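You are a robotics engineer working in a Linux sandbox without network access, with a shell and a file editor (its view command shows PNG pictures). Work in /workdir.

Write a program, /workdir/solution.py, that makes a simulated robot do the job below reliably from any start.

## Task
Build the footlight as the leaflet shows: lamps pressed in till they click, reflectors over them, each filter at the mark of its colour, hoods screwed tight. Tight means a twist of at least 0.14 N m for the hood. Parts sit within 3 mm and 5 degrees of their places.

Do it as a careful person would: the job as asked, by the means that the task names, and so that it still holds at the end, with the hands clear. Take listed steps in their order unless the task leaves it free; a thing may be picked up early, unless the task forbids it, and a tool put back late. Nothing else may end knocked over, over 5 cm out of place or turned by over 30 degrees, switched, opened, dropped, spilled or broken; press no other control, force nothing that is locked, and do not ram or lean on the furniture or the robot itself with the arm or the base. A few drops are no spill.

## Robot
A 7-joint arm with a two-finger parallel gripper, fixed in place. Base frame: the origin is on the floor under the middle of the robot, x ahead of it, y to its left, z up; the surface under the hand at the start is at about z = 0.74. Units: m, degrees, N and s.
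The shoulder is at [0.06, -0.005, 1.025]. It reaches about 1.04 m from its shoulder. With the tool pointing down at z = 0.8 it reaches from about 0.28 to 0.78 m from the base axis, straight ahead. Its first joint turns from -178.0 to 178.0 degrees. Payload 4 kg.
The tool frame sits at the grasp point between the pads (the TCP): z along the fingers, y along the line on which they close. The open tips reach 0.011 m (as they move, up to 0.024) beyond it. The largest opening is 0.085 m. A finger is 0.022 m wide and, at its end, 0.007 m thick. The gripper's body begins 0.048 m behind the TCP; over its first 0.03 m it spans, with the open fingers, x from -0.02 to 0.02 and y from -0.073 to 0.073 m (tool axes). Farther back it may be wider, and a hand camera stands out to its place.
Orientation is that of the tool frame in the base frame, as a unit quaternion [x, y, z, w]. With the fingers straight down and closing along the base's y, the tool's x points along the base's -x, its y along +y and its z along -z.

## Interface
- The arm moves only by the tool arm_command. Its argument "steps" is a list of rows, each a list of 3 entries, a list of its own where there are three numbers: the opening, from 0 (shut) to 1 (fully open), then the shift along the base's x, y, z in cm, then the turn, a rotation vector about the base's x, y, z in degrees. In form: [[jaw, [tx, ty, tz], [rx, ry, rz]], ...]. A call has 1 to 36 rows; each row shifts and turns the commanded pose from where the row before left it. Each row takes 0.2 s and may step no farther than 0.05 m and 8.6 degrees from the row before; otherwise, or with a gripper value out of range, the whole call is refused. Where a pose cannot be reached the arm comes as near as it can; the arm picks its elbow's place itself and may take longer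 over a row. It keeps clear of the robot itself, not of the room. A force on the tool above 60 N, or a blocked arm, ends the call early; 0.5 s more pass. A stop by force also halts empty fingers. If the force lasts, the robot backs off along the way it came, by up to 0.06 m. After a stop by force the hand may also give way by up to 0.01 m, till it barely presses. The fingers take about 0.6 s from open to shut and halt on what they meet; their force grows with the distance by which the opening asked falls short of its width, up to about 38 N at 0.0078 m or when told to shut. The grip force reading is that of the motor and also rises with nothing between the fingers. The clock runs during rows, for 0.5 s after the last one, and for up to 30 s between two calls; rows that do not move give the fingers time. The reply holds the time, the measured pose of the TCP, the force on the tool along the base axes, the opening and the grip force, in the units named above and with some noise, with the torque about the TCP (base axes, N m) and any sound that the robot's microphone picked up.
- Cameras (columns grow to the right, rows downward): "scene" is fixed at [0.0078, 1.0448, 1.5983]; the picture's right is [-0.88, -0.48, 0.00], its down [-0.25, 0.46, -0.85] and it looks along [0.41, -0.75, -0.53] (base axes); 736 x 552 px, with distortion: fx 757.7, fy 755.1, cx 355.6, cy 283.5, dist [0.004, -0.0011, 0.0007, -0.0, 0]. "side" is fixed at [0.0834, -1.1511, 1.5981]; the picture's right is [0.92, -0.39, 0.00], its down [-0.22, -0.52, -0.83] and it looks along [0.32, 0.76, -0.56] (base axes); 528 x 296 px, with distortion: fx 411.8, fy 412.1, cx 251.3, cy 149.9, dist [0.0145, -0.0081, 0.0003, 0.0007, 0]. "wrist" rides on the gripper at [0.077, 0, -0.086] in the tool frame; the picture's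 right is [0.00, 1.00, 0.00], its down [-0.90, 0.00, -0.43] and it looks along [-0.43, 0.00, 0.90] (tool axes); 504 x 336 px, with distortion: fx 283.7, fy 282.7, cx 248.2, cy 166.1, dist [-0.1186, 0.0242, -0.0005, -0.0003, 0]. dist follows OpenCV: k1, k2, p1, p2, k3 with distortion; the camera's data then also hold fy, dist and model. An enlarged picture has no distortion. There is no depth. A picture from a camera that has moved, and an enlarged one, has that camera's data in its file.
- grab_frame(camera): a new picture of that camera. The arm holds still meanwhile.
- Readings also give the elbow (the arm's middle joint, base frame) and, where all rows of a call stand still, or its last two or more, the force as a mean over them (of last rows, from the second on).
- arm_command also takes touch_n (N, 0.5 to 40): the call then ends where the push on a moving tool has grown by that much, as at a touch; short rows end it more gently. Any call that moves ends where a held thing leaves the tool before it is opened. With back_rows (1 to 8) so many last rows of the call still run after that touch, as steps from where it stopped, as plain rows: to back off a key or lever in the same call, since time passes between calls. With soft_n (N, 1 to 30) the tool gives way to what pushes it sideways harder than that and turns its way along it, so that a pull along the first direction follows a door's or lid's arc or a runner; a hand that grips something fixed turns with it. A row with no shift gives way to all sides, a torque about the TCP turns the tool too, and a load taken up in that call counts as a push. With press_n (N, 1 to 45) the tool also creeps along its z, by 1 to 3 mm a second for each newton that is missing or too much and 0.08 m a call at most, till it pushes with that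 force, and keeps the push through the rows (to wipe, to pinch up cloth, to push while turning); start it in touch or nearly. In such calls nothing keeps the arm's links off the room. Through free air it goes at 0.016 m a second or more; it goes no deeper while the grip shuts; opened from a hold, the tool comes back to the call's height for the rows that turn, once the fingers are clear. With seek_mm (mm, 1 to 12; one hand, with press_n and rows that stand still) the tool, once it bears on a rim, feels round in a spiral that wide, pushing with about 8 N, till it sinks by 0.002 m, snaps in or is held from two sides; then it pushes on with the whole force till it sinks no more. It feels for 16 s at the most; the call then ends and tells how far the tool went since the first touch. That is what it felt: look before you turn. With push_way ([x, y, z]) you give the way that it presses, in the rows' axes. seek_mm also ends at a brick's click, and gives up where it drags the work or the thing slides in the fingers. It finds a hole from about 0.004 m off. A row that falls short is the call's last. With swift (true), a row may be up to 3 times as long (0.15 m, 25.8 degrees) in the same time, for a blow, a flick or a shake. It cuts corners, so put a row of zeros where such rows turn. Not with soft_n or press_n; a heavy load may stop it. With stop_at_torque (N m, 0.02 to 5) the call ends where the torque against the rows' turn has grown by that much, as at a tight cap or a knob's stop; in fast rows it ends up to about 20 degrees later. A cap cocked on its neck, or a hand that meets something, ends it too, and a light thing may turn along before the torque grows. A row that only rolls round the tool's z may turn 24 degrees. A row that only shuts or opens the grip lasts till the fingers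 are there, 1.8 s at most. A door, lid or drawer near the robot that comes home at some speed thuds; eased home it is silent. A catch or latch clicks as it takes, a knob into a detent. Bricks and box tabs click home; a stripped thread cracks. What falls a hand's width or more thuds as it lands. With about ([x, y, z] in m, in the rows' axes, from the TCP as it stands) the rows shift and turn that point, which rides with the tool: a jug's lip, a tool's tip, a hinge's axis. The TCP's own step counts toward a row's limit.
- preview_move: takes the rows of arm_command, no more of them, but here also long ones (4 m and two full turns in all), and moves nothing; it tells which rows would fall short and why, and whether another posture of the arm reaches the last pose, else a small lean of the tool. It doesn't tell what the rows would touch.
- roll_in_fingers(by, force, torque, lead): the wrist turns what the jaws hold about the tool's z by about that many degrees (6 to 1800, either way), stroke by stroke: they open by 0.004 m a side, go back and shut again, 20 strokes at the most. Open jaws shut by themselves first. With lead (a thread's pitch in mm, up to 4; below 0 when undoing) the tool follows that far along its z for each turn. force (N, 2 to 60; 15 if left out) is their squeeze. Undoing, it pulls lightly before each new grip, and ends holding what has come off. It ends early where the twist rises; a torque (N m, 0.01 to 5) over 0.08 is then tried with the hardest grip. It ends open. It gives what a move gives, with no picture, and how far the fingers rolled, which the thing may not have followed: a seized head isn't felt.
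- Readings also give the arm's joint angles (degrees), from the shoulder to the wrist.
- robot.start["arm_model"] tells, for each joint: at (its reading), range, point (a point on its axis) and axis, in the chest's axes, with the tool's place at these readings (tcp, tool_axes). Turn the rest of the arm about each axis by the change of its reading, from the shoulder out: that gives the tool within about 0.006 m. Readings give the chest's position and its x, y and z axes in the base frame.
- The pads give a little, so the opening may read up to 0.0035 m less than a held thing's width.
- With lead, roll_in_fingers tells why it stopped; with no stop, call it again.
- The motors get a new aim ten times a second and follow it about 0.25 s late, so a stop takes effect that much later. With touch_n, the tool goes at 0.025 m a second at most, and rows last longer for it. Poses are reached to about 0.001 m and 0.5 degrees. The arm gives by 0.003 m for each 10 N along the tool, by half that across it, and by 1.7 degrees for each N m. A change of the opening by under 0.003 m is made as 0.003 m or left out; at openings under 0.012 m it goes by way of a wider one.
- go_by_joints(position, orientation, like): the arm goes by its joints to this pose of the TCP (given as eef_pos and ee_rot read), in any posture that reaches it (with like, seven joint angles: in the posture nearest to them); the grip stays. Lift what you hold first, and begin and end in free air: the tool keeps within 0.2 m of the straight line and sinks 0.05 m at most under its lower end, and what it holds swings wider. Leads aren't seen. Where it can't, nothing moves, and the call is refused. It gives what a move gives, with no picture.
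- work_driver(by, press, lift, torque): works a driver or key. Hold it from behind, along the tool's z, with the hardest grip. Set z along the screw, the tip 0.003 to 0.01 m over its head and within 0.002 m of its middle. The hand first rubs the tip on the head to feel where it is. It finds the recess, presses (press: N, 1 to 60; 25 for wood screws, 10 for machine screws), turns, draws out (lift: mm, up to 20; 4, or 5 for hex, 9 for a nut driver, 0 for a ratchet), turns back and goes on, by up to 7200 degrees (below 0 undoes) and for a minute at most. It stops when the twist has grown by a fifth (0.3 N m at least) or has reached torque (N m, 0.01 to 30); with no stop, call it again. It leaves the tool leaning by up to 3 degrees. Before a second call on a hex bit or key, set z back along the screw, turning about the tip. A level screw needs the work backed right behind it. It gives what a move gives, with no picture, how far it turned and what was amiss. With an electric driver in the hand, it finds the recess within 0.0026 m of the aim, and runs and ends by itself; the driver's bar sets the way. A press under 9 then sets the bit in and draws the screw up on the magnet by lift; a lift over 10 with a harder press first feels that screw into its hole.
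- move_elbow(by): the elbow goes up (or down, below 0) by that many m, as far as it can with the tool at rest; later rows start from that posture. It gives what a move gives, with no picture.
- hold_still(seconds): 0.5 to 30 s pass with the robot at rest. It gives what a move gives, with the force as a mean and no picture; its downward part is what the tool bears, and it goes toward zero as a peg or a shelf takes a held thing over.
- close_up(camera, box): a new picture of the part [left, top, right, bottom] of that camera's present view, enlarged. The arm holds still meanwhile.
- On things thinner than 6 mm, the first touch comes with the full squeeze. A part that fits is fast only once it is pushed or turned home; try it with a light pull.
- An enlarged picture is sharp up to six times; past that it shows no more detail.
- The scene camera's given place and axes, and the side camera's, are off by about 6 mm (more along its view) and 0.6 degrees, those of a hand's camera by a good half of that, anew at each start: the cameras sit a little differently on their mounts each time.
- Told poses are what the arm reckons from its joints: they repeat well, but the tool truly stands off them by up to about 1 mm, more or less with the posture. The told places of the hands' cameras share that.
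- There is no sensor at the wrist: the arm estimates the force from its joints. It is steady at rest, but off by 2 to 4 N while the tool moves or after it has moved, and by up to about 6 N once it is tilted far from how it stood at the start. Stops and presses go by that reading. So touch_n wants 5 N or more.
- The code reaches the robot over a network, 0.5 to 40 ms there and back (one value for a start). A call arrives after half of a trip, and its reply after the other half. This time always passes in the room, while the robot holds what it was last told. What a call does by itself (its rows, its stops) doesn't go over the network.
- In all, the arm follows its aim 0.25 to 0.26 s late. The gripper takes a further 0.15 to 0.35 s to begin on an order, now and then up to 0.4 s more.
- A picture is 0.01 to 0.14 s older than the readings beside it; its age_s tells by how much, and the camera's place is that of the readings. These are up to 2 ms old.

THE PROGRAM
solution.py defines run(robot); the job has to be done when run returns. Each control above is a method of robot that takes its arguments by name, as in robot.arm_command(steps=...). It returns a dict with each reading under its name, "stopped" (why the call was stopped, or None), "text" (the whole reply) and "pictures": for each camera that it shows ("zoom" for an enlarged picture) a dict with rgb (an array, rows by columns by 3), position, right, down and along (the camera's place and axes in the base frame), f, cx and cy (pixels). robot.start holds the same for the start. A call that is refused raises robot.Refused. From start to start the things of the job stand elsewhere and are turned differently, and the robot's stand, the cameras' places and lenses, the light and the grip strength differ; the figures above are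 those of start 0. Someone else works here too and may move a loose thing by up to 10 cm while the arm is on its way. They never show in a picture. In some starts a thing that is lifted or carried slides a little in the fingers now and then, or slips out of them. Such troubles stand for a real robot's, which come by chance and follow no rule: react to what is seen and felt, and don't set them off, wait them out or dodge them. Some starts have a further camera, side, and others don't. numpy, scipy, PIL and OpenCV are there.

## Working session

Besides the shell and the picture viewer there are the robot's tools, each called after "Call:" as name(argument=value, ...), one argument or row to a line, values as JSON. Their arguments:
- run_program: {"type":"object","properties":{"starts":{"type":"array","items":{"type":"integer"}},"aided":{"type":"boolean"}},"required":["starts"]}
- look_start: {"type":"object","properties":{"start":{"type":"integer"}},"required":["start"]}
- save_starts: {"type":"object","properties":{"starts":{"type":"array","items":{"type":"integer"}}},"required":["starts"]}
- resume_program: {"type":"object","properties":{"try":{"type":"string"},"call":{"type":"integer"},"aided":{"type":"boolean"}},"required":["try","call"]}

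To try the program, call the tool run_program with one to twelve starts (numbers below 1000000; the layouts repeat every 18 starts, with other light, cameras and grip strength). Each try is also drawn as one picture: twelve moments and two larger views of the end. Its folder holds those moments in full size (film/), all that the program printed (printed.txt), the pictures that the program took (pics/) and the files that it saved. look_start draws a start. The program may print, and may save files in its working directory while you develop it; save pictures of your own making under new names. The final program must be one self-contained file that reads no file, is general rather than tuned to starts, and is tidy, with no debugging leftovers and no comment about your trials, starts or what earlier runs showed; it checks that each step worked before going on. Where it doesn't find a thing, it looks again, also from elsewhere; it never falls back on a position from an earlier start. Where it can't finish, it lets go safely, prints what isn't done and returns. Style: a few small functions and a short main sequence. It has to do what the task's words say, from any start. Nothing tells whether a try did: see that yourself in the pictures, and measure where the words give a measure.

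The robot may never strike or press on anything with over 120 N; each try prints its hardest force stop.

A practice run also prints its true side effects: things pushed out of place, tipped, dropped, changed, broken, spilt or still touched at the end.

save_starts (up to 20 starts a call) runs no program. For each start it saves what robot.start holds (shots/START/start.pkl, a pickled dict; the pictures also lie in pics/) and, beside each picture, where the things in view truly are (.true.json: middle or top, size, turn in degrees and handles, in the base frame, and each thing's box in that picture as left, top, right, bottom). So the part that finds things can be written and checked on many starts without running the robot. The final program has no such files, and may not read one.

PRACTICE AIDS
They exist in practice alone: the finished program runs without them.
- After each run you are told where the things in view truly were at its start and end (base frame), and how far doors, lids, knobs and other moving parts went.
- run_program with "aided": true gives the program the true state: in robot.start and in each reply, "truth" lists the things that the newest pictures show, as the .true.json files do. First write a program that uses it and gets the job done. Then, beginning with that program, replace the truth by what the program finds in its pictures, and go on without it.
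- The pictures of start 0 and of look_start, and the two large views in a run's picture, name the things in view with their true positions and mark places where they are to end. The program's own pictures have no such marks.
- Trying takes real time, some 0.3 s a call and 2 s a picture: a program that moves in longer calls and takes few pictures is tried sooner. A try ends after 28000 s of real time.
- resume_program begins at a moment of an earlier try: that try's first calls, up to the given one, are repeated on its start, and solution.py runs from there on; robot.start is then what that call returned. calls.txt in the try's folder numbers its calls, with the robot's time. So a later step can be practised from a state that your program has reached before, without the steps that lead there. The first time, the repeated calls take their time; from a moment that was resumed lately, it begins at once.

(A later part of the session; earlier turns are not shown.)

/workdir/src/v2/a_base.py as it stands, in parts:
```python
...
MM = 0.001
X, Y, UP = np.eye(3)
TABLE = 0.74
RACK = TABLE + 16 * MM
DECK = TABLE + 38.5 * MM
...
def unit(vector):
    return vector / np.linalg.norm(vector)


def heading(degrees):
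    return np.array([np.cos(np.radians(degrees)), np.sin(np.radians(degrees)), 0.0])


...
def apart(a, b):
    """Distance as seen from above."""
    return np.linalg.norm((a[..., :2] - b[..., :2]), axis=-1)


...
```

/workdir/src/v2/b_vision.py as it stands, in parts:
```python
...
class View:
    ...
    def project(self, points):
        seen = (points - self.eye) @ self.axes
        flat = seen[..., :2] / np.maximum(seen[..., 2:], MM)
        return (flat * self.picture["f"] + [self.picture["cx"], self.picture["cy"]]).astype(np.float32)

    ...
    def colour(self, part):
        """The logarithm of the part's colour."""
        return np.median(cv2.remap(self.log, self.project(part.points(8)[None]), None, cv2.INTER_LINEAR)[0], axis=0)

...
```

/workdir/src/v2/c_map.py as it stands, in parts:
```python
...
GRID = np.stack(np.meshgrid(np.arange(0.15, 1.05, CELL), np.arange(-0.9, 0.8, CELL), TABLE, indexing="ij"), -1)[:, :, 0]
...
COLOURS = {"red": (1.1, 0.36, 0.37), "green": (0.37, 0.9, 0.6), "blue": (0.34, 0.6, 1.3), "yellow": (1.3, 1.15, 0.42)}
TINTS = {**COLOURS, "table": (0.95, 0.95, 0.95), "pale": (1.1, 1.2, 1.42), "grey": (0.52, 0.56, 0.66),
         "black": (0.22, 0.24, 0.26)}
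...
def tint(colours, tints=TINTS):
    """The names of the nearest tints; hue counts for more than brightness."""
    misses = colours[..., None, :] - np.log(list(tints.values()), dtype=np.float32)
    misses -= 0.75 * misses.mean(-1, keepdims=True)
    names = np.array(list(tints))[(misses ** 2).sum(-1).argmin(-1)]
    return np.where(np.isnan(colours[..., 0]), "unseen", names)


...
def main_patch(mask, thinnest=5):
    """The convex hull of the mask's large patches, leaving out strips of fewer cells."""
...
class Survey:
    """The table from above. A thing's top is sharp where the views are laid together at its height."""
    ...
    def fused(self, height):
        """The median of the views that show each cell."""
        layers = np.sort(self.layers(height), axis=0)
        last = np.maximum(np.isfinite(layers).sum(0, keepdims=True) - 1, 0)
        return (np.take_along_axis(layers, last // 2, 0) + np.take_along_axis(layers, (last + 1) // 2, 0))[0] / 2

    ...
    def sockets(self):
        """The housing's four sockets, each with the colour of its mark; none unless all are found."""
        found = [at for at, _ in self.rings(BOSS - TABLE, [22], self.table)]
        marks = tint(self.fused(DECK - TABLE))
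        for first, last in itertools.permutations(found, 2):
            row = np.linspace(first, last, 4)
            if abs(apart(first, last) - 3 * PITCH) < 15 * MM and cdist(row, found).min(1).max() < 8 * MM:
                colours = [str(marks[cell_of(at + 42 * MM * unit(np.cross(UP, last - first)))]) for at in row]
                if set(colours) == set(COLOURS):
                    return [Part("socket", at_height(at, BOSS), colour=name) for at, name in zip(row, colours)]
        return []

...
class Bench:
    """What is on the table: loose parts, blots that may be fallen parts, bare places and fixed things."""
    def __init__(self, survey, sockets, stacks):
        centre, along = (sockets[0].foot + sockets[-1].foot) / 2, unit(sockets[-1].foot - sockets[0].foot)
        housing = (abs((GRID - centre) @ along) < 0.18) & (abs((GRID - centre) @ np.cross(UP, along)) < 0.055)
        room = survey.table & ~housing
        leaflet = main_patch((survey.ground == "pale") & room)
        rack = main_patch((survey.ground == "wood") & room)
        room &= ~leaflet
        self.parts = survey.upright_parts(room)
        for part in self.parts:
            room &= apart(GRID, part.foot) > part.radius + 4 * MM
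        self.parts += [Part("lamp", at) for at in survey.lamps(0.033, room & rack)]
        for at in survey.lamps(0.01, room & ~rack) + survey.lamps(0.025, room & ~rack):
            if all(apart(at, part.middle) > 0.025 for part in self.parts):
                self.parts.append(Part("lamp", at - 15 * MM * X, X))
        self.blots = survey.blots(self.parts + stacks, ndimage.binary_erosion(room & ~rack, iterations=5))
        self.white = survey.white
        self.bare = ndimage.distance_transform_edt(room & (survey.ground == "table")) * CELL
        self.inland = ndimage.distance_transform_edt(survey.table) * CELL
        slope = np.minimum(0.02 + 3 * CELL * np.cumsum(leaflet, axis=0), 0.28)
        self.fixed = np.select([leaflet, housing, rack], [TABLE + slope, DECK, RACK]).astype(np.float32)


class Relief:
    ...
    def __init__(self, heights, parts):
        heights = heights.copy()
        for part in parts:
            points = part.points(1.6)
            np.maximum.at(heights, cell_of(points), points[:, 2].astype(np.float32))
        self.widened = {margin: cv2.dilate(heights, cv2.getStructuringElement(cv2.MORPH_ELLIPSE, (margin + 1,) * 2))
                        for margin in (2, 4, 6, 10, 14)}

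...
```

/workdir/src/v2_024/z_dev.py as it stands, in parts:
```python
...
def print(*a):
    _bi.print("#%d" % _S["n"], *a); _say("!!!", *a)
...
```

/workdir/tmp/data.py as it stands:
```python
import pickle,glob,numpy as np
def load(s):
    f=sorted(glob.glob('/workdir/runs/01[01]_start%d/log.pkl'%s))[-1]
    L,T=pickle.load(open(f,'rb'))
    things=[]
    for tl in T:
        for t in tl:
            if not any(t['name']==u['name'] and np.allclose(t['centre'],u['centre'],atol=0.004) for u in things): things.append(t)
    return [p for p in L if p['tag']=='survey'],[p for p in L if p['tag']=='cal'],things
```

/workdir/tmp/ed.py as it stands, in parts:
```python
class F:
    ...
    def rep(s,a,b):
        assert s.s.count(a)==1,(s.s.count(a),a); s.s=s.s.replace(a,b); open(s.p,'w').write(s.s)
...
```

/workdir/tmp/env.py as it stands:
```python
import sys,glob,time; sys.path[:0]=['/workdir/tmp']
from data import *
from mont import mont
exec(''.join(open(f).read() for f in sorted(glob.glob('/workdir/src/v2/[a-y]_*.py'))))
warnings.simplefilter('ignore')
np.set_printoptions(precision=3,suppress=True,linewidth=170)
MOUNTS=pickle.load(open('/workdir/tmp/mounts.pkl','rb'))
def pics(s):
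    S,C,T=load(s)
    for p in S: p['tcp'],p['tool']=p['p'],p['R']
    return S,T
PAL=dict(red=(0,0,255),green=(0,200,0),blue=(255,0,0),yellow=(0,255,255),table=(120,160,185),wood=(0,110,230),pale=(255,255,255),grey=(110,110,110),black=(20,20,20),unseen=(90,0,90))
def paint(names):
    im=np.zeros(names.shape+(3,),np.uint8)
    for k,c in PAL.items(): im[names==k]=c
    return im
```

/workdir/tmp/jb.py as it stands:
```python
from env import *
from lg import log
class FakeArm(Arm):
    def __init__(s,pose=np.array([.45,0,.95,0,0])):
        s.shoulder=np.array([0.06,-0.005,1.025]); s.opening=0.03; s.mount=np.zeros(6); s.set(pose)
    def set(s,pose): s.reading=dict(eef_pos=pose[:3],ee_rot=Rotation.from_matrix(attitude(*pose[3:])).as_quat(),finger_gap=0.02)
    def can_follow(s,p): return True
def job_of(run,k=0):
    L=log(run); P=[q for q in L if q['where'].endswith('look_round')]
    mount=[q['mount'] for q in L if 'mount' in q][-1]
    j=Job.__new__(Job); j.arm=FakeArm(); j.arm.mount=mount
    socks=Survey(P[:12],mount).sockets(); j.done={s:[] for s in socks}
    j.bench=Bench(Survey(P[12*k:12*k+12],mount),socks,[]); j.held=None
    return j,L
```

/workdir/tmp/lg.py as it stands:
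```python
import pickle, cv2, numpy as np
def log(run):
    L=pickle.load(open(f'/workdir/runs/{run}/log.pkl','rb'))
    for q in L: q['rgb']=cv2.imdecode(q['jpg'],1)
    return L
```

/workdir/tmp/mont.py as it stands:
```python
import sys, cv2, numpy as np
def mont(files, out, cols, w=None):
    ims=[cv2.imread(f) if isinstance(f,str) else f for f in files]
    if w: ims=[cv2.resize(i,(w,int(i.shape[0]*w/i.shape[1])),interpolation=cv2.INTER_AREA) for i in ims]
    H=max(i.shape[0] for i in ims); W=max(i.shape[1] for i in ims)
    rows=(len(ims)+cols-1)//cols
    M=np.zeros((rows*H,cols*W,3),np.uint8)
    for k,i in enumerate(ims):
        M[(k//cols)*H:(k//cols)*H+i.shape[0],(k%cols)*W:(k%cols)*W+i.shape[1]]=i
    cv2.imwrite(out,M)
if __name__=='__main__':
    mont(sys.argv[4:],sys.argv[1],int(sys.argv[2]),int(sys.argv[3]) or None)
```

```bash
cd /workdir/tmp && cat > s32.py <<'E'
from env import *
out=pickle.load(open('/workdir/tmp/cols.pkl','rb'))
def dist(c,T):
    m=c-np.log(list(T.values())); m=m-.75*m.mean(-1,keepdims=True); return dict(zip(T,np.sqrt((m**2).sum(-1))))
rowsout=[]
for st,o in out.items():
    good=max(o['rows'],key=lambda r:r.std(1).mean()); bad=min(o['rows'],key=lambda r:r.std(1).mean())
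    s=''
    for name in COLOURS:
        c=min(good,key=lambda c:dist(c,TINTS)[name]); d=dist(c,TINTS); o2=min((v,k) for k,v in d.items() if k!=name)
        s+=' m%s %.2f/%.2f%s'%(name[0],d[name],o2[0],o2[1][:2])
    s+=' |'
    for name in COLOURS:
        c=min((c for _,c in o['ins']['filter']),key=lambda c:dist(c,TINTS)[name]); d=dist(c,TINTS); o2=min((v,k) for k,v in d.items() if k!=name)
        s+=' %s %.2f/%.2f%s'%(name[0],d[name],o2[0],o2[1][:2])
    rowsout.append((np.exp(o['white'][0])-20,st,s))
for w,st,s in sorted(rowsout)[:4]+sorted(rowsout)[-9:]: print('%d %d'%(w,st),s)
for st in (41,59,40,66,65):
    o=out[st]; print(st)
    for k,v in o['ins'].items(): print('  ',k,[ (str(tint(c))[:3],np.exp(c).astype(float).round(2).tolist()) for _,c in v if str(tint(c)) in {'hood':['black','grey'],'filter':list(COLOURS)+['table','pale'],'reflector':['grey','black','table','pale']}[k]][:7])
E
python3 s32.py
```

```text
154 41  mr 0.24/0.70ta mg 0.13/0.50gr mb 0.18/0.65gr my 0.37/0.52ta | r 0.02/0.85ye g 0.03/0.62gr b 0.01/0.79gr y 0.19/0.95re
155 71  mr 0.31/0.64ta mg 0.16/0.48gr mb 0.22/0.62pa my 0.34/0.56ta | r 0.03/0.85ye g 0.03/0.62gr b 0.01/0.79gr y 0.24/0.99re
159 49  mr 0.24/0.70ta mg 0.14/0.48gr mb 0.18/0.65gr my 0.27/0.61ta | r 0.02/0.84ye g 0.03/0.61gr b 0.01/0.78gr y 0.27/1.00re
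159 47  mr 0.27/0.68ta mg 0.14/0.49gr mb 0.19/0.64gr my 0.21/0.68ta | r 0.01/0.85ye g 0.04/0.62gr b 0.01/0.78gr y 0.27/1.00re
182 39  mr 0.28/0.68ta mg 0.17/0.48gr mb 0.19/0.65pa my 0.25/0.63ta | r 0.01/0.85ye g 0.03/0.62gr b 0.02/0.80gr y 0.12/0.92re
182 51  mr 0.20/0.74ta mg 0.10/0.52gr mb 0.20/0.63gr my 0.33/0.56ta | r 0.03/0.84ye g 0.06/0.64gr b 0.03/0.81gr y 0.06/0.89re
185 44  mr 0.29/0.66ta mg 0.17/0.47gr mb 0.21/0.63pa my 0.25/0.63ta | r 0.02/0.83ye g 0.03/0.60gr b 0.02/0.79gr y 0.29/1.02re
188 50  mr 0.27/0.68ta mg 0.15/0.48gr mb 0.17/0.67gr my 0.27/0.62ta | r 0.04/0.86ye g 0.03/0.60gr b 0.02/0.81gr y 0.20/0.96re
191 58  mr 0.26/0.68ta mg 0.12/0.49gr mb 0.18/0.65pa my 0.31/0.58ta | r 0.04/0.85ye g 0.04/0.63gr b 0.02/0.80gr y 0.09/0.91re
192 66  mr 0.23/0.73ta mg 0.14/0.49gr mb 0.16/0.68pa my 0.23/0.65ta | r 0.03/0.86ye g 0.04/0.62gr b 0.03/0.81gr y 0.35/1.06re
193 48  mr 0.32/0.63ta mg 0.16/0.48gr mb 0.18/0.65gr my 0.19/0.70ta | r 0.03/0.85ye g 0.03/0.61gr b 0.01/0.78gr y 0.31/1.02re
196 40  mr 0.25/0.70ta mg 0.14/0.48gr mb 0.19/0.64pa my 0.35/0.53ta | r 0.07/0.86ye g 0.05/0.63gr b 0.04/0.82gr y 0.22/0.99re
233 65  mr 0.36/0.58ta mg 0.16/0.48gr mb 0.23/0.61pa my 0.47/0.45ta | r 0.05/0.85ye g 0.04/0.62gr b 0.03/0.81gr y 0.14/0.91ta
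41
   hood [('bla', [0.2, 0.2, 0.22]), ('bla', [0.21, 0.22, 0.25]), ('bla', [0.23, 0.23, 0.25]), ('bla', [0.21, 0.22, 0.26])]
   filter [('yel', [1.28, 1.13, 0.33]), ('gre', [0.36, 0.89, 0.57]), ('blu', [0.33, 0.59, 1.29]), ('red', [1.09, 0.35, 0.35])]
   reflector [('bla', [0.2, 0.2, 0.23]), ('bla', [0.21, 0.22, 0.24]), ('gre', [0.53, 0.55, 0.61]), ('gre', [0.54, 0.56, 0.63]), ('gre', [0.5, 0.52, 0.59]), ('pal', [0.96, 1.03, 1.22]), ('gre', [0.54, 0.56, 0.61])]
59
   hood [('bla', [0.3, 0.31, 0.34]), ('bla', [0.27, 0.27, 0.31]), ('bla', [0.2, 0.21, 0.25]), ('bla', [0.19, 0.2, 0.23])]
   filter [('blu', [0.35, 0.61, 1.34]), ('yel', [1.27, 1.1, 0.26]), ('red', [1.07, 0.34, 0.35]), ('gre', [0.35, 0.86, 0.56])]
   reflector [('gre', [0.58, 0.6, 0.65]), ('gre', [0.53, 0.55, 0.64]), ('gre', [0.49, 0.5, 0.55]), ('gre', [0.53, 0.56, 0.62]), ('bla', [0.33, 0.34, 0.39]), ('pal', [1.06, 1.14, 1.36]), ('pal', [1.05, 1.12, 1.33])]
40
   hood [('bla', [0.29, 0.29, 0.31]), ('bla', [0.32, 0.32, 0.35]), ('bla', [0.16, 0.17, 0.21]), ('bla', [0.2, 0.21, 0.23])]
   filter [('blu', [0.32, 0.58, 1.3]), ('gre', [0.35, 0.89, 0.56]), ('yel', [1.25, 1.14, 0.31]), ('red', [1.08, 0.34, 0.33])]
   reflector [('pal', [1.04, 1.13, 1.36]), ('pal', [1.06, 1.15, 1.37]), ('gre', [0.52, 0.53, 0.59]), ('gre', [0.54, 0.57, 0.66]), ('bla', [0.23, 0.24, 0.27]), ('gre', [0.54, 0.55, 0.62]), ('pal', [1.05, 1.14, 1.37])]
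66
   hood [('bla', [0.18, 0.19, 0.21]), ('bla', [0.21, 0.22, 0.24]), ('bla', [0.24, 0.24, 0.26]), ('bla', [0.18, 0.18, 0.2])]
   filter [('red', [1.12, 0.36, 0.36]), ('blu', [0.33, 0.59, 1.3]), ('yel', [1.26, 1.11, 0.27]), ('gre', [0.36, 0.89, 0.57])]
   reflector [('gre', [0.56, 0.57, 0.6]), ('gre', [0.51, 0.53, 0.59]), ('gre', [0.46, 0.47, 0.54]), ('gre', [0.53, 0.56, 0.61]), ('bla', [0.25, 0.26, 0.3]), ('pal', [1.01, 1.08, 1.3]), ('pal', [0.92, 0.97, 1.17])]
65
   hood [('bla', [0.17, 0.18, 0.21]), ('bla', [0.18, 0.18, 0.22]), ('bla', [0.18, 0.18, 0.21]), ('bla', [0.24, 0.26, 0.29])]
   filter [('gre', [0.35, 0.89, 0.57]), ('yel', [1.08, 1.15, 0.37]), ('blu', [0.34, 0.6, 1.34]), ('red', [1.07, 0.35, 0.34])]
   reflector [('bla', [0.21, 0.22, 0.25]), ('pal', [1.08, 1.22, 1.5]), ('gre', [0.55, 0.56, 0.6]), ('gre', [0.56, 0.59, 0.64]), ('pal', [0.96, 1.05, 1.25]), ('pal', [0.96, 1.04, 1.24]), ('bla', [0.17, 0.18, 0.22])]
```

```bash
cd /workdir && sed -i 's/marks = tint(self.fused(DECK - TABLE))$/marks = tint(self.fused(DECK - TABLE), COLOURS)/' src/v2/c_map.py && grep -n "marks = tint" src/v2/c_map.py && cd tmp && cat > s33.py <<'E'
from env import *
from lg import log
import collections
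for r in sys.argv[1].split(','):
    L=log(r); mount=L[-1]['mount']
    w=np.exp(Survey(L[:12],np.zeros(6)).white[0])-20
    for target in map(float,sys.argv[2].split(',')):
        g=target/w
        P=[{**q,'rgb':np.clip(q['rgb']*g,0,255).astype(np.uint8)} for q in L[:12]]
        so=Survey(P,np.zeros(6)).sockets()
        if not so: print(r,target,'NO SOCKETS'); continue
        b=Bench(Survey(P,mount),so,[])
        c=collections.Counter(p.colour[:1]+p.kind[0] for p in b.parts)
        print(r,int(w),target,''.join(s.colour[0] for s in so),dict(sorted(c.items())),'blots',len(b.blots),'rack',(b.fixed==np.float32(RACK)).sum(),'leaflet',(b.fixed>DECK+.002).sum(),'table',(b.inland>0).sum(),flush=True)
E
(timeout 560 python3 s33.py 026_start65,024_start59,023_start51 115,180,233,250,270 > a.txt &
timeout 560 python3 s33.py 026_start66,024_start71,024_start63 115,180,233,250,270 > b.txt; wait); cat a.txt b.txt
```

```text
85:        marks = tint(self.fused(DECK - TABLE), COLOURS)
026_start65 233 115.0 ybgr {'bf': 1, 'gf': 1, 'h': 4, 'l': 4, 'r': 4, 'rf': 1, 'yf': 1} blots 1 rack 1589 leaflet 16404 table 220091
026_start65 233 180.0 ybgr {'bf': 1, 'gf': 1, 'h': 4, 'l': 4, 'r': 4, 'rf': 1, 'yf': 1} blots 1 rack 1713 leaflet 16779 table 219974
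026_start65 233 233.0 ybgr {'bf': 1, 'gf': 1, 'h': 4, 'l': 4, 'r': 4, 'rf': 1, 'yf': 1} blots 1 rack 1769 leaflet 16914 table 219662
026_start65 233 250.0 ybgr {'bf': 1, 'gf': 1, 'h': 4, 'l': 4, 'r': 4, 'rf': 1, 'yf': 1} blots 1 rack 956 leaflet 17480 table 219662
026_start65 233 270.0 ybgr {'bf': 1, 'gf': 1, 'h': 4, 'l': 4, 'r': 4, 'rf': 1, 'yf': 1} blots 1 rack 797 leaflet 17408 table 219859
024_start59 169 115.0 ybgr {'bf': 1, 'gf': 1, 'h': 4, 'l': 4, 'r': 4, 'rf': 1, 'yf': 1} blots 1 rack 2021 leaflet 18105 table 220944
024_start59 169 180.0 ybgr {'bf': 1, 'gf': 1, 'h': 4, 'l': 4, 'r': 4, 'rf': 1, 'yf': 1} blots 1 rack 2056 leaflet 18239 table 220825
024_start59 169 233.0 ybgr {'bf': 1, 'gf': 1, 'h': 4, 'l': 4, 'r': 4, 'rf': 1, 'yf': 1} blots 1 rack 2063 leaflet 18371 table 220811
024_start59 169 250.0 ybgr {'bf': 1, 'gf': 1, 'h': 4, 'l': 4, 'r': 4, 'rf': 1, 'yf': 1} blots 1 rack 4367 leaflet 18820 table 220797
024_start59 169 270.0 ybgr {'bf': 1, 'gf': 1, 'h': 4, 'r': 4, 'rf': 1, 'yf': 1} blots 1 rack 3741 leaflet 18431 table 221050
023_start51 182 115.0 ybgr {'bf': 1, 'gf': 1, 'h': 4, 'l': 4, 'r': 4, 'rf': 1, 'yf': 1} blots 0 rack 1991 leaflet 18600 table 219540
023_start51 182 180.0 ybgr {'bf': 1, 'gf': 1, 'h': 4, 'l': 4, 'r': 4, 'rf': 1, 'yf': 1} blots 0 rack 2119 leaflet 18494 table 219213
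023_start51 182 233.0 ybgr {'bf': 1, 'gf': 1, 'h': 4, 'l': 4, 'r': 4, 'rf': 1, 'yf': 1} blots 0 rack 6858 leaflet 18842 table 219212
023_start51 182 250.0 ybgr {'bf': 1, 'gf': 1, 'h': 4, 'l': 4, 'r': 4, 'rf': 1, 'yf': 1} blots 1 rack 5257 leaflet 19334 table 219212
023_start51 182 270.0 ybgr {'bf': 1, 'gf': 1, 'h': 4, 'r': 4, 'rf': 1, 'yf': 1} blots 1 rack 5010 leaflet 19191 table 219748
026_start66 192 115.0 ybgr {'bf': 1, 'gf': 1, 'h': 4, 'l': 4, 'r': 4, 'rf': 1, 'yf': 1} blots 0 rack 1939 leaflet 17314 table 220340
026_start66 192 180.0 ybgr {'bf': 1, 'gf': 1, 'h': 4, 'l': 4, 'r': 4, 'rf': 1, 'yf': 1} blots 0 rack 2104 leaflet 17520 table 219958
026_start66 192 233.0 ybgr {'bf': 1, 'gf': 1, 'h': 4, 'l': 4, 'r': 4, 'rf': 1, 'yf': 1} blots 1 rack 1885 leaflet 17909 table 219878
026_start66 192 250.0 ybgr {'bf': 1, 'gf': 1, 'h': 4, 'l': 4, 'r': 4, 'rf': 1, 'yf': 1} blots 1 rack 1075 leaflet 18150 table 219658
026_start66 192 270.0 ybgr {'bf': 1, 'gf': 1, 'h': 4, 'l': 4, 'r': 4, 'rf': 1, 'yf': 1} blots 1 rack 1073 leaflet 18129 table 219898
024_start71 155 115.0 ybgr {'bf': 1, 'gf': 1, 'h': 4, 'l': 4, 'r': 4, 'rf': 1, 'yf': 1} blots 0 rack 2060 leaflet 20597 table 219812
024_start71 155 180.0 ybgr {'bf': 1, 'gf': 1, 'h': 4, 'l': 4, 'r': 4, 'rf': 1, 'yf': 1} blots 1 rack 2159 leaflet 20652 table 219725
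024_start71 155 233.0 ybgr {'bf': 1, 'gf': 1, 'h': 4, 'l': 4, 'r': 4, 'rf': 1, 'yf': 1} blots 1 rack 2171 leaflet 20794 table 219696
024_start71 155 250.0 ybgr {'bf': 1, 'gf': 1, 'h': 4, 'l': 4, 'r': 4, 'rf': 1, 'yf': 1} blots 1 rack 1282 leaflet 21062 table 219696
024_start71 155 270.0 ybgr {'bf': 1, 'gf': 1, 'h': 4, 'r': 4, 'rf': 1, 'yf': 1} blots 0 rack 1844 leaflet 20740 table 219744
024_start63 169 115.0 ybgr {'bf': 1, 'gf': 1, 'h': 3, 'l': 4, 'r': 4, 'rf': 1, 'yf': 1} blots 2 rack 2048 leaflet 18823 table 220372
024_start63 169 180.0 ybgr {'bf': 1, 'gf': 1, 'h': 4, 'l': 4, 'r': 4, 'rf': 1, 'yf': 1} blots 1 rack 2083 leaflet 18850 table 220366
024_start63 169 233.0 ybgr {'bf': 1, 'gf': 1, 'h': 4, 'l': 4, 'r': 4, 'rf': 1, 'yf': 1} blots 1 rack 2039 leaflet 19097 table 220114
024_start63 169 250.0 ybgr {'bf': 1, 'gf': 1, 'h': 4, 'l': 4, 'r': 4, 'rf': 1, 'yf': 1} blots 1 rack 1725 leaflet 19501 table 220339
024_start63 169 270.0 ybgr {'bf': 1, 'gf': 1, 'h': 4, 'l': 4, 'r': 4, 'rf': 1, 'yf': 1} blots 1 rack 1159 leaflet 19501 table 220031
```

Call:
save_starts(
  starts=[1000,1001,1002,1003,1004,1005,1006,1007,1008,1009,1010,1011,1012,1013,1014,1015,1016,1017,1018,1019],
)

```text
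shots/1000: start.pkl, pics/000_scene.true.json, pics/000_wrist.true.json, pics/000_side.true.json
shots/1001: start.pkl, pics/000_scene.true.json, pics/000_wrist.true.json, pics/000_side.true.json
shots/1002: start.pkl, pics/000_scene.true.json, pics/000_wrist.true.json, pics/000_side.true.json
shots/1003: start.pkl, pics/000_scene.true.json, pics/000_wrist.true.json, pics/000_side.true.json
shots/1004: start.pkl, pics/000_scene.true.json, pics/000_wrist.true.json, pics/000_side.true.json
shots/1005: start.pkl, pics/000_scene.true.json, pics/000_wrist.true.json, pics/000_side.true.json
shots/1006: start.pkl, pics/000_scene.true.json, pics/000_wrist.true.json, pics/000_side.true.json
shots/1007: start.pkl, pics/000_scene.true.json, pics/000_wrist.true.json, pics/000_side.true.json
shots/1008: start.pkl, pics/000_scene.true.json, pics/000_wrist.true.json, pics/000_side.true.json
shots/1009: start.pkl, pics/000_scene.true.json, pics/000_wrist.true.json, pics/000_side.true.json
shots/1010: start.pkl, pics/000_scene.true.json, pics/000_wrist.true.json, pics/000_side.true.json
shots/1011: start.pkl, pics/000_scene.true.json, pics/000_wrist.true.json, pics/000_side.true.json
shots/1012: start.pkl, pics/000_scene.true.json, pics/000_wrist.true.json, pics/000_side.true.json
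shots/1013: start.pkl, pics/000_scene.true.json, pics/000_wrist.true.json, pics/000_side.true.json
shots/1014: start.pkl, pics/000_scene.true.json, pics/000_wrist.true.json, pics/000_side.true.json
shots/1015: start.pkl, pics/000_scene.true.json, pics/000_wrist.true.json, pics/000_side.true.json
shots/1016: start.pkl, pics/000_scene.true.json, pics/000_wrist.true.json, pics/000_side.true.json
shots/1017: start.pkl, pics/000_scene.true.json, pics/000_wrist.true.json, pics/000_side.true.json
shots/1018: start.pkl, pics/000_scene.true.json, pics/000_wrist.true.json, pics/000_side.true.json
shots/1019: start.pkl, pics/000_scene.true.json, pics/000_wrist.true.json, pics/000_side.true.json
```

```bash
cd /workdir/tmp && cat > s34.py <<'E'
from env import *
from lg import log
ims=[]
for a in sys.argv[1:]:
    r,target=a.split(':'); L=log(r); mount=L[-1]['mount']
    w=np.exp(Survey(L[:12],np.zeros(6)).white[0])-20; g=float(target)/w
    P=[{**q,'rgb':np.clip(q['rgb']*g,0,255).astype(np.uint8)} for q in L[:12]]
    s=Survey(P,mount); b=Bench(s,s.sockets(),[])
    im=paint(s.ground); F=s.fused(.005)
    cs,_=cv2.findContours((b.fixed==np.float32(RACK)).astype(np.uint8),0,1); cv2.drawContours(im,cs,-1,(255,0,255),1)
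    raw=np.clip(np.nan_to_num(np.exp(F+s.white)-20),0,255).astype(np.uint8)[...,::-1]
    ims+=[raw[40:400,100:700],im[40:400,100:700]]
mont(ims,'/workdir/tmp/o.png',2,700)
E
python3 s34.py 023_start51:233 026_start65:250 024_start59:250
```

```text
(no output)
```

View /workdir/tmp/o.png

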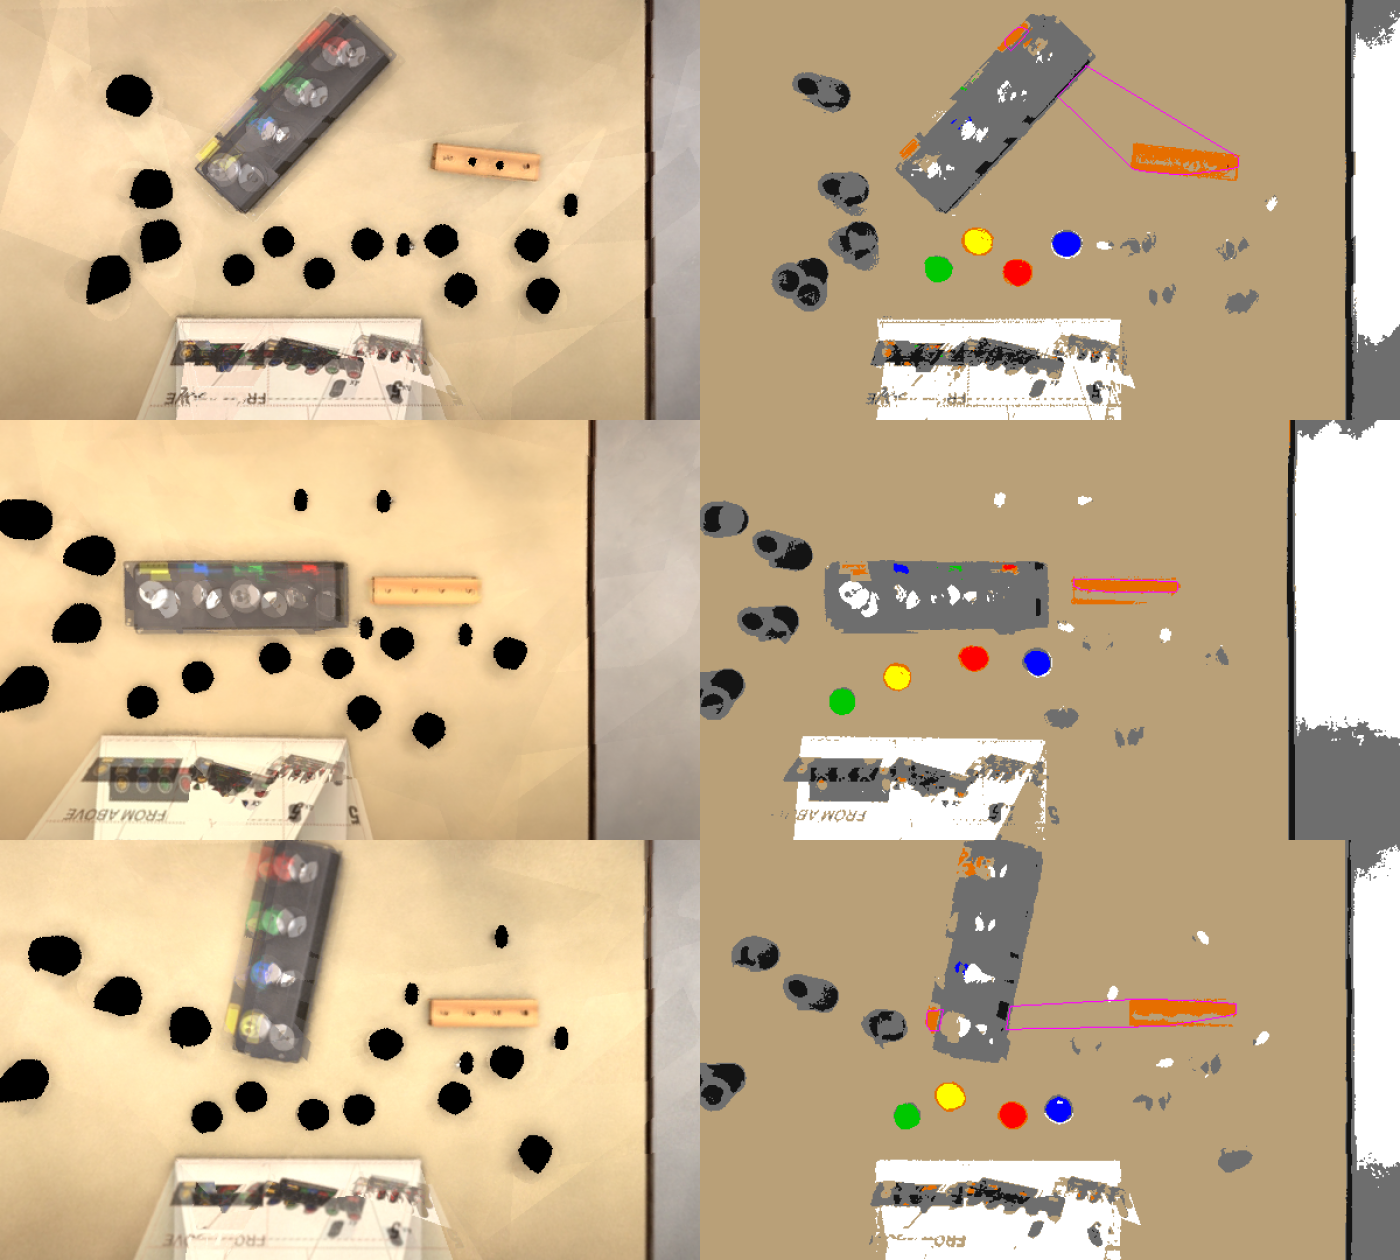

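```bash
cd /workdir && ls shots | wc -l && python3 - <<'E'
import glob,pickle,numpy as np
out=[]
for f in glob.glob('/workdir/shots/*/start.pkl'):
    s=pickle.load(open(f,'rb')); im=s['pictures']['wrist']['rgb'].reshape(-1,3).astype(float)
    m=(im[:,0]>im[:,2]*1.25)&(im[:,1]>im[:,0]*.75)&(im[:,0]>80)
    out.append((np.median(im[m],0).astype(int).tolist(),f.split('/')[-2]))
out.sort(); print([(c[0],n) for c,n in out])
E
```

```text
38
[(153, '12'), (153, '9'), (155, '1014'), (159, '8'), (159, '1018'), (159, '17'), (160, '15'), (161, '4'), (164, '2'), (166, '1017'), (170, '1004'), (170, '1003'), (171, '6'), (172, '5'), (173, '7'), (174, '1005'), (175, '1015'), (176, '0'), (176, '3'), (176, '1010'), (177, '1012'), (177, '1006'), (178, '1009'), (178, '1016'), (178, '1011'), (179, '14'), (180, '13'), (180, '16'), (181, '1002'), (182, '1019'), (184, '1013'), (187, '10'), (190, '1008'), (191, '1007'), (191, '11'), (194, '1001'), (197, '1'), (204, '1000')]
```

```bash
cd /workdir && sed -i 's/rack = main_patch((survey.ground == "wood") & room)/rack = main_patch(ndimage.grey_closing((survey.ground == "wood") \& room, size=11))/' src/v2/c_map.py && grep -n "rack = main" src/v2/c_map.py && cd tmp && cat > s35.py <<'E'
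from env import *
from lg import log
for r in sys.argv[1].split(','):
    L=log(r); mount=L[-1]['mount']
    s=Survey(L[:12],mount); w=np.exp(s.white[0])-20; so=s.sockets(); out=''
    centre, along = (so[0].foot + so[-1].foot) / 2, unit(so[-1].foot - so[0].foot)
    housing = (abs((GRID - centre) @ along) < 0.18) & (abs((GRID - centre) @ np.cross(UP, along)) < 0.055)
    for target in (w,233,245):
        s=Survey([{**q,'rgb':np.clip(q['rgb']*(target/w),0,255).astype(np.uint8)} for q in L[:12]],mount)
        m=(s.ground=='wood')&s.table&~housing
        out+=' | %d: '%target
        for k in (m,ndimage.grey_closing(m,size=7),ndimage.grey_closing(m,size=11)):
            p=main_patch(k); R=cv2.minAreaRect(np.argwhere(p).astype(np.int32))[1] if p.any() else (0,0)
            out+='%dx%d '%tuple(sorted(2*np.array(R)))
    print(r,out,flush=True)
E
(timeout 570 python3 s35.py 023_start50,023_start51,023_start52,023_start53,023_start54,023_start55,023_start56,023_start57,026_start65 > a.txt &
timeout 570 python3 s35.py 024_start58,024_start59,024_start60,024_start61,024_start62,024_start63,024_start64,026_start66,018_start49 > b.txt; wait); cat a.txt b.txt
```

```text
129:        rack = main_patch(ndimage.grey_closing((survey.ground == "wood") & room, size=11))
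023_start50  | 188: 45x185 46x186 46x186  | 233: 46x186 46x186 46x186  | 245: 46x186 46x186 46x186 
023_start51  | 182: 47x184 49x185 49x185  | 233: 111x455 49x185 49x185  | 245: 90x455 49x184 49x185 
023_start52  | 169: 44x178 46x184 46x184  | 233: 46x184 46x184 46x184  | 245: 46x178 45x183 46x184 
023_start53  | 167: 46x180 48x182 48x182  | 233: 46x184 47x183 47x183  | 245: 46x182 47x183 47x183 
023_start54  | 171: 44x180 44x182 44x182  | 233: 44x180 46x180 46x180  | 245: 44x180 46x180 46x180 
023_start55  | 182: 44x182 46x186 46x186  | 233: 28x182 48x186 48x186  | 245: 23x182 46x186 48x186 
023_start56  | 177: 48x184 48x184 48x184  | 233: 33x183 48x184 48x186  | 245: 46x182 48x184 48x186 
023_start57  | 163: 41x177 42x180 42x180  | 233: 42x180 44x180 44x180  | 245: 41x179 43x179 44x180 
026_start65  | 233: 42x178 46x180 46x180  | 233: 42x178 46x180 46x180  | 245: 42x178 45x179 46x180 
024_start58  | 190: 48x180 48x182 48x182  | 233: 48x182 48x184 48x184  | 245: 44x180 48x184 48x184 
024_start59  | 169: 43x181 46x182 46x182  | 233: 46x182 46x182 46x182  | 245: 48x530 45x181 45x181 
024_start60  | 176: 46x184 46x184 46x184  | 233: 46x184 45x183 46x184  | 245: 28x184 46x184 46x184 
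024_start61  | 174: 46x186 46x188 47x188  | 233: 47x186 47x188 47x188  | 245: 46x186 47x188 47x188 
024_start62  | 166: 46x180 48x181 48x181  | 233: 48x180 48x181 48x181  | 245: 43x179 48x181 48x181 
024_start63  | 170: 44x182 46x182 46x182  | 233: 45x181 46x182 46x182  | 245: 46x182 45x181 45x181 
024_start64  | 176: 45x183 46x183 46x183  | 233: 46x182 47x183 47x183  | 245: 46x182 47x183 47x183 
026_start66  | 192: 44x182 44x184 44x184  | 233: 44x184 46x184 46x184  | 245: 26x182 46x184 46x184 
018_start49  | 159: 44x152 46x182 46x182  | 233: 44x154 46x184 46x184  | 245: 44x176 46x184 46x184 
```

```bash
cd /workdir && sed -i 's/& room, size=11))/\& room, size=7))/' src/v2/c_map.py && grep -n "rack = main" src/v2/c_map.py && cat tmp/s26.py | head -40
```

```text
129:        rack = main_patch(ndimage.grey_closing((survey.ground == "wood") & room, size=7))
from jb import *
rng=np.random.default_rng(0)
for s in range(int(sys.argv[1]),int(sys.argv[2])):
    P,T=pics(s); m=MOUNTS[s]; m=m[0] if isinstance(m,tuple) else m
    S=Survey(P,m); H=[t for t in T if 'housing' in t['name']][0]; socks=[Part('socket',np.array([*H['centre'][:2],BOSS])+heading(H['yaw'])*PITCH*k,colour='red') for k in (-1.5,-.5,.5,1.5)]
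    j=Job.__new__(Job); j.arm=FakeArm(); j.done={k:[] for k in socks}; j.bench=Bench(S,socks,[]); j.held=None
    for n,p in enumerate(j.bench.parts):
        if p.kind=='lamp' and not p.standing:
            t=min((t for t in T if t['name']=='lamp'),key=lambda t:apart(np.array(t['centre']),p.middle))
            if apart(np.array(t['centre']),p.middle)>0.015: print('notruth',end=' '); continue
            yaw=t.get('yaw_deg',t.get('turn',t.get('yaw')))
            j.bench.parts[n]=p.resting(np.array([*t['centre'][:2],TABLE]),heading(yaw))
    out=[]
    def best(p,*but):
        R=j.relief(p,*but); G=grasps(p); e=j.grasp_effort(p,R); E=[e(g) for g in G]; g=G[np.argmin(E)]; h=in_hand(p,g)
        return min(E),g,h,R.room(placed(hand_points(round(width(h)+4*MM,3)),g))
    for p in j.bench.parts:
        E,g,h,room=best(p)
        if E==np.inf: out.append(p.kind[0]+':NONE')
        elif room<10 or regrips(h): out.append('%s:r%d%s%s'%(p.kind[0],room,'R'*int(regrips(h)),'e%.1f'%abs(h.axis[1]) if endwise(h) else ''))
    # lamps anywhere close to the rack or housing
    near=ndimage.distance_transform_edt(j.bench.fixed==0)*CELL; spots=GRID[(near>8*MM)&(near<22*MM)&(GRID[...,0]<0.72)&(GRID[...,0]>0.33)]; bad=n=0
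    loose=list(j.bench.parts); j.bench.parts=[]; j.bench.blots=[]
    while n<12:
        p=Part('lamp',0*UP).resting(spots[rng.integers(len(spots))],heading(rng.uniform(0,360)))
        if (j.bench.fixed[cell_of(p.points(2))]>0).any(): continue
        n+=1; bad+=best(p)[0]==np.inf
    print(s,len(loose),*out,'| close lamps failing %d/%d'%(bad,n),flush=True)
```

```bash
cd /workdir/tmp && (timeout 570 python3 s26.py 18 27 > a.txt 2>&1 & timeout 570 python3 s26.py 27 36 > b.txt 2>&1; wait); cat a.txt b.txt | tail -22
```

```text
18 16 l:r14R l:r14R | close lamps failing 0/12
19 15 l:r14R l:r14R | close lamps failing 1/12
20 15 l:r14R | close lamps failing 0/12
21 16 l:r14R l:r14R l:r6 | close lamps failing 1/12
22 15 l:r14R l:r14R | close lamps failing 0/12
23 15 l:r2 l:r10R | close lamps failing 0/12
24 16 l:r2R | close lamps failing 0/12
25 16 | close lamps failing 0/12
26 14 | close lamps failing 0/12
27 16 l:r14R l:r2 l:r14Re1.0 l:r4 | close lamps failing 0/12
28 15 l:r14R | close lamps failing 0/12
29 15 l:r14R l:r14R | close lamps failing 1/12
30 16 l:r10R | close lamps failing 1/12
31 16 l:r14R l:r14R | close lamps failing 1/12
32 16 l:r14R l:r14R | close lamps failing 0/12
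33 16 l:r14R | close lamps failing 0/12
34 16 l:r14R l:r14Re1.0 l:r2 | close lamps failing 0/12
35 14 l:r14R l:r6Re0.9 | close lamps failing 0/12
```

```bash
cd /workdir/tmp && python3 - <<'E'
import json,glob
for f in glob.glob('/workdir/shots/100[01]/pics/000_s*.true.json')[:2]:
    d=json.load(open(f)); d=d if isinstance(d,list) else d.get('things',d)
    for t in d:
        if 'rack' in str(t.get('name')) or 'housing' in str(t.get('name')): print({k:v for k,v in t.items() if k!='box'})
E
cp ../src/v2/c_map.py c_map.new; sed -i 's/rack = main_patch(ndimage.grey_closing((survey.ground == "wood") & room, size=7))/rack = main_patch((survey.ground == "wood") \& room)/' ../src/v2/c_map.py
(timeout 570 python3 s26.py 18 27 > a.txt 2>&1 & timeout 570 python3 s26.py 27 36 > b.txt 2>&1; wait); cp c_map.new ../src/v2/c_map.py; cat a.txt b.txt | tail -22;  grep -n "rack = main" ../src/v2/c_map.py
```

```text
{'name': 'footlight housing', 'centre': [0.438, -0.242, 0.768], 'size': [0.36, 0.11, 0.057], 'yaw': 176.0, 'tilt': 0, 'foot_top_z': [0.74, 0.797]}
{'name': 'footlight housing', 'centre': [0.438, -0.242, 0.768], 'size': [0.36, 0.11, 0.057], 'yaw': 176.0, 'tilt': 0, 'foot_top_z': [0.74, 0.797]}
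18 16 l:r14R l:r14R | close lamps failing 0/12
19 15 l:r14R l:r14R | close lamps failing 1/12
20 15 l:r14R | close lamps failing 0/12
21 16 l:r14R l:r14R l:r6 | close lamps failing 1/12
22 15 l:r14R l:r14R | close lamps failing 0/12
23 15 l:r2 l:r10R | close lamps failing 0/12
24 16 l:r4R | close lamps failing 0/12
25 16 | close lamps failing 0/12
26 14 | close lamps failing 0/12
27 16 l:r14R l:r2 l:r10R l:r4 | close lamps failing 0/12
28 15 l:r14R | close lamps failing 0/12
29 15 l:r14R l:r14R | close lamps failing 2/12
30 16 l:r10R | close lamps failing 1/12
31 16 l:r14R l:r14R | close lamps failing 0/12
32 16 l:r14R l:r14R | close lamps failing 0/12
33 16 l:r14R | close lamps failing 0/12
34 16 l:r14R l:r14Re1.0 l:r4R | close lamps failing 0/12
35 14 l:r14R l:r6Re0.9 | close lamps failing 0/12
129:        rack = main_patch(ndimage.grey_closing((survey.ground == "wood") & room, size=7))
```

```bash
cd /workdir/tmp && cat > s36.py <<'E'
from env import *
for s in range(int(sys.argv[1]),int(sys.argv[2])):
    P,T=pics(s); m=MOUNTS[s]; m=m[0] if isinstance(m,tuple) else m
    R=[t for t in T if 'rack' in t['name']]
    if not R: continue
    R=R[0]; S=Survey(P,m); w=(S.ground=='wood')&S.table&(apart(GRID,np.array(R['centre']))<.12); out=''
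    c=ndimage.grey_closing(w,size=7)
    for k in (main_patch(w),main_patch(c),ndimage.binary_erosion(main_patch(c))):
        d=GRID[k]-R['centre']; a=d@heading(R['yaw'])/MM; b=d@heading(R['yaw']+90)/MM
        out+=' | %.0f %.0f %.0f %.0f'%(a.min(),a.max(),b.min(),b.max())
    print(s,R['size'],out,flush=True)
E
(python3 s36.py 18 27 > a.txt 2>&1 & python3 s36.py 27 36 > b.txt 2>&1; wait); cat a.txt b.txt
```

```text
(no output)
```

```bash
cd /workdir && grep -l "lamp rack" shots/*/pics/*.true.json start0/pics/*.true.json 2>/dev/null | head -3; python3 - <<'E'
import json,glob
seen=0
for f in sorted(glob.glob('/workdir/shots/*/pics/*.true.json')):
    d=json.load(open(f)); d=d if isinstance(d,list) else d.get('things',d)
    for t in d:
        if 'rack' in str(t.get('name')) and seen<20: seen+=1; print(f.split('/')[3],{k:v for k,v in t.items() if k in('centre','size','yaw')})
E
```

```text
(no output)
```

```bash
cd /workdir/tmp && cat > s37.py <<'E'
from env import *
from lg import log
ims=[]
for r in sys.argv[1:]:
    L=log(r); S=Survey(L[:12],L[-1]['mount']); so=S.sockets()
    centre, along = (so[0].foot + so[-1].foot) / 2, unit(so[-1].foot - so[0].foot)
    housing = (abs((GRID - centre) @ along) < 0.18) & (abs((GRID - centre) @ np.cross(UP, along)) < 0.055)
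    w=(S.ground=='wood')&S.table&~housing; c=main_patch(ndimage.grey_closing(w,size=7)); o=main_patch(w)
    mid=GRID[c].mean(0); u=np.linalg.svd(GRID[c]-mid,full_matrices=False)[2][0]; v=np.cross(UP,u)
    a,b=np.meshgrid(np.arange(-110,110,.33),np.arange(-40,40,.33)); P=mid+MM*(a[...,None]*u+b[...,None]*v)+(RACK-TABLE)*UP
    im=np.nanmedian([cv2.remap(x.log,x.project(P),None,1,borderValue=[np.nan]*3) for x in S.views],0)
    im=np.ascontiguousarray(np.clip(np.exp(im)-20,0,255).astype(np.uint8)[...,::-1])
    for m,col in ((o,(0,160,0)),(c,(255,0,0))):
        d=GRID[m]-mid; h=cv2.convexHull(np.int32(np.column_stack([(d@u/MM+110)/.33,(d@v/MM+40)/.33]))); cv2.polylines(im,[h],True,col,1)
    ims.append(im)
mont(ims,'/workdir/tmp/o.png',2,667)
E
python3 s37.py 023_start52 023_start53 024_start59 024_start60 024_start63 026_start65
```

```text
(no output)
```

View /workdir/tmp/o.png

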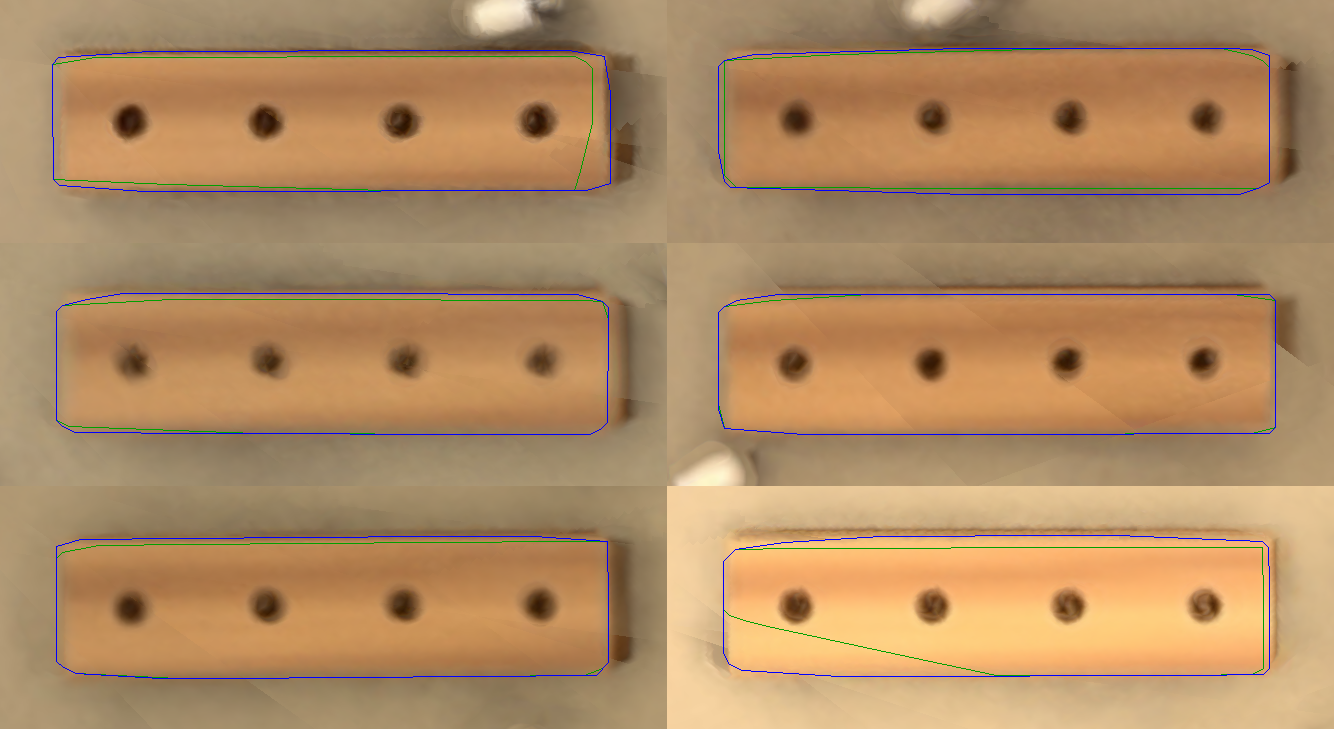

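```bash
cd /workdir/tmp && python3 - <<'E'
from ed import F
f=F('c_map.py')
f.rep('''        self.widened = {margin: cv2.dilate(heights, cv2.getStructuringElement(cv2.MORPH_ELLIPSE, (margin + 1,) * 2))
                        for margin in (2, 4, 6, 10, 14)}''','''        self.widened = {margin: cv2.dilate(heights, cv2.getStructuringElement(cv2.MORPH_ELLIPSE, (margin | 1,) * 2))
                        for margin in (1, 2, 4, 6, 10, 14)}''')
E
cat ed.py; grep -n "margin | 1" ../src/v2/c_map.py; (timeout 570 python3 s26.py 18 27 > a.txt 2>&1 & timeout 570 python3 s26.py 27 36 > b.txt 2>&1; wait); cat a.txt b.txt | tail -22
```

```text
class F:
    def __init__(s,name): s.p='/workdir/src/v2/'+name; s.s=open(s.p).read()
    def rep(s,a,b):
        assert s.s.count(a)==1,(s.s.count(a),a); s.s=s.s.replace(a,b); open(s.p,'w').write(s.s)
    def between(s,a,b,new):
        i=s.s.index(a); j=s.s.index(b,i) if b else len(s.s); s.s=s.s[:i]+new+s.s[j:]; open(s.p,'w').write(s.s)
154:        self.widened = {margin: cv2.dilate(heights, cv2.getStructuringElement(cv2.MORPH_ELLIPSE, (margin | 1,) * 2))
18 16 l:r14R l:r14R | close lamps failing 0/12
19 15 l:r14R l:r14R | close lamps failing 1/12
20 15 l:r14R | close lamps failing 0/12
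21 16 l:r14R l:r14R l:r6 | close lamps failing 0/12
22 15 l:r14R l:r14R | close lamps failing 0/12
23 15 l:r2 l:r10R | close lamps failing 0/12
24 16 l:r2R | close lamps failing 0/12
25 16 | close lamps failing 0/12
26 14 | close lamps failing 0/12
27 16 l:r14R l:r2 l:r14Re1.0 l:r4 | close lamps failing 0/12
28 15 l:r14R | close lamps failing 0/12
29 15 l:r14R l:r14R | close lamps failing 1/12
30 16 l:r10R | close lamps failing 1/12
31 16 l:r14R l:r14R | close lamps failing 1/12
32 16 l:r14R l:r14R | close lamps failing 0/12
33 16 l:r14R | close lamps failing 0/12
34 16 l:r1 l:r1 l:r1R | close lamps failing 0/12
35 14 l:r14R l:r6Re0.9 | close lamps failing 0/12
```

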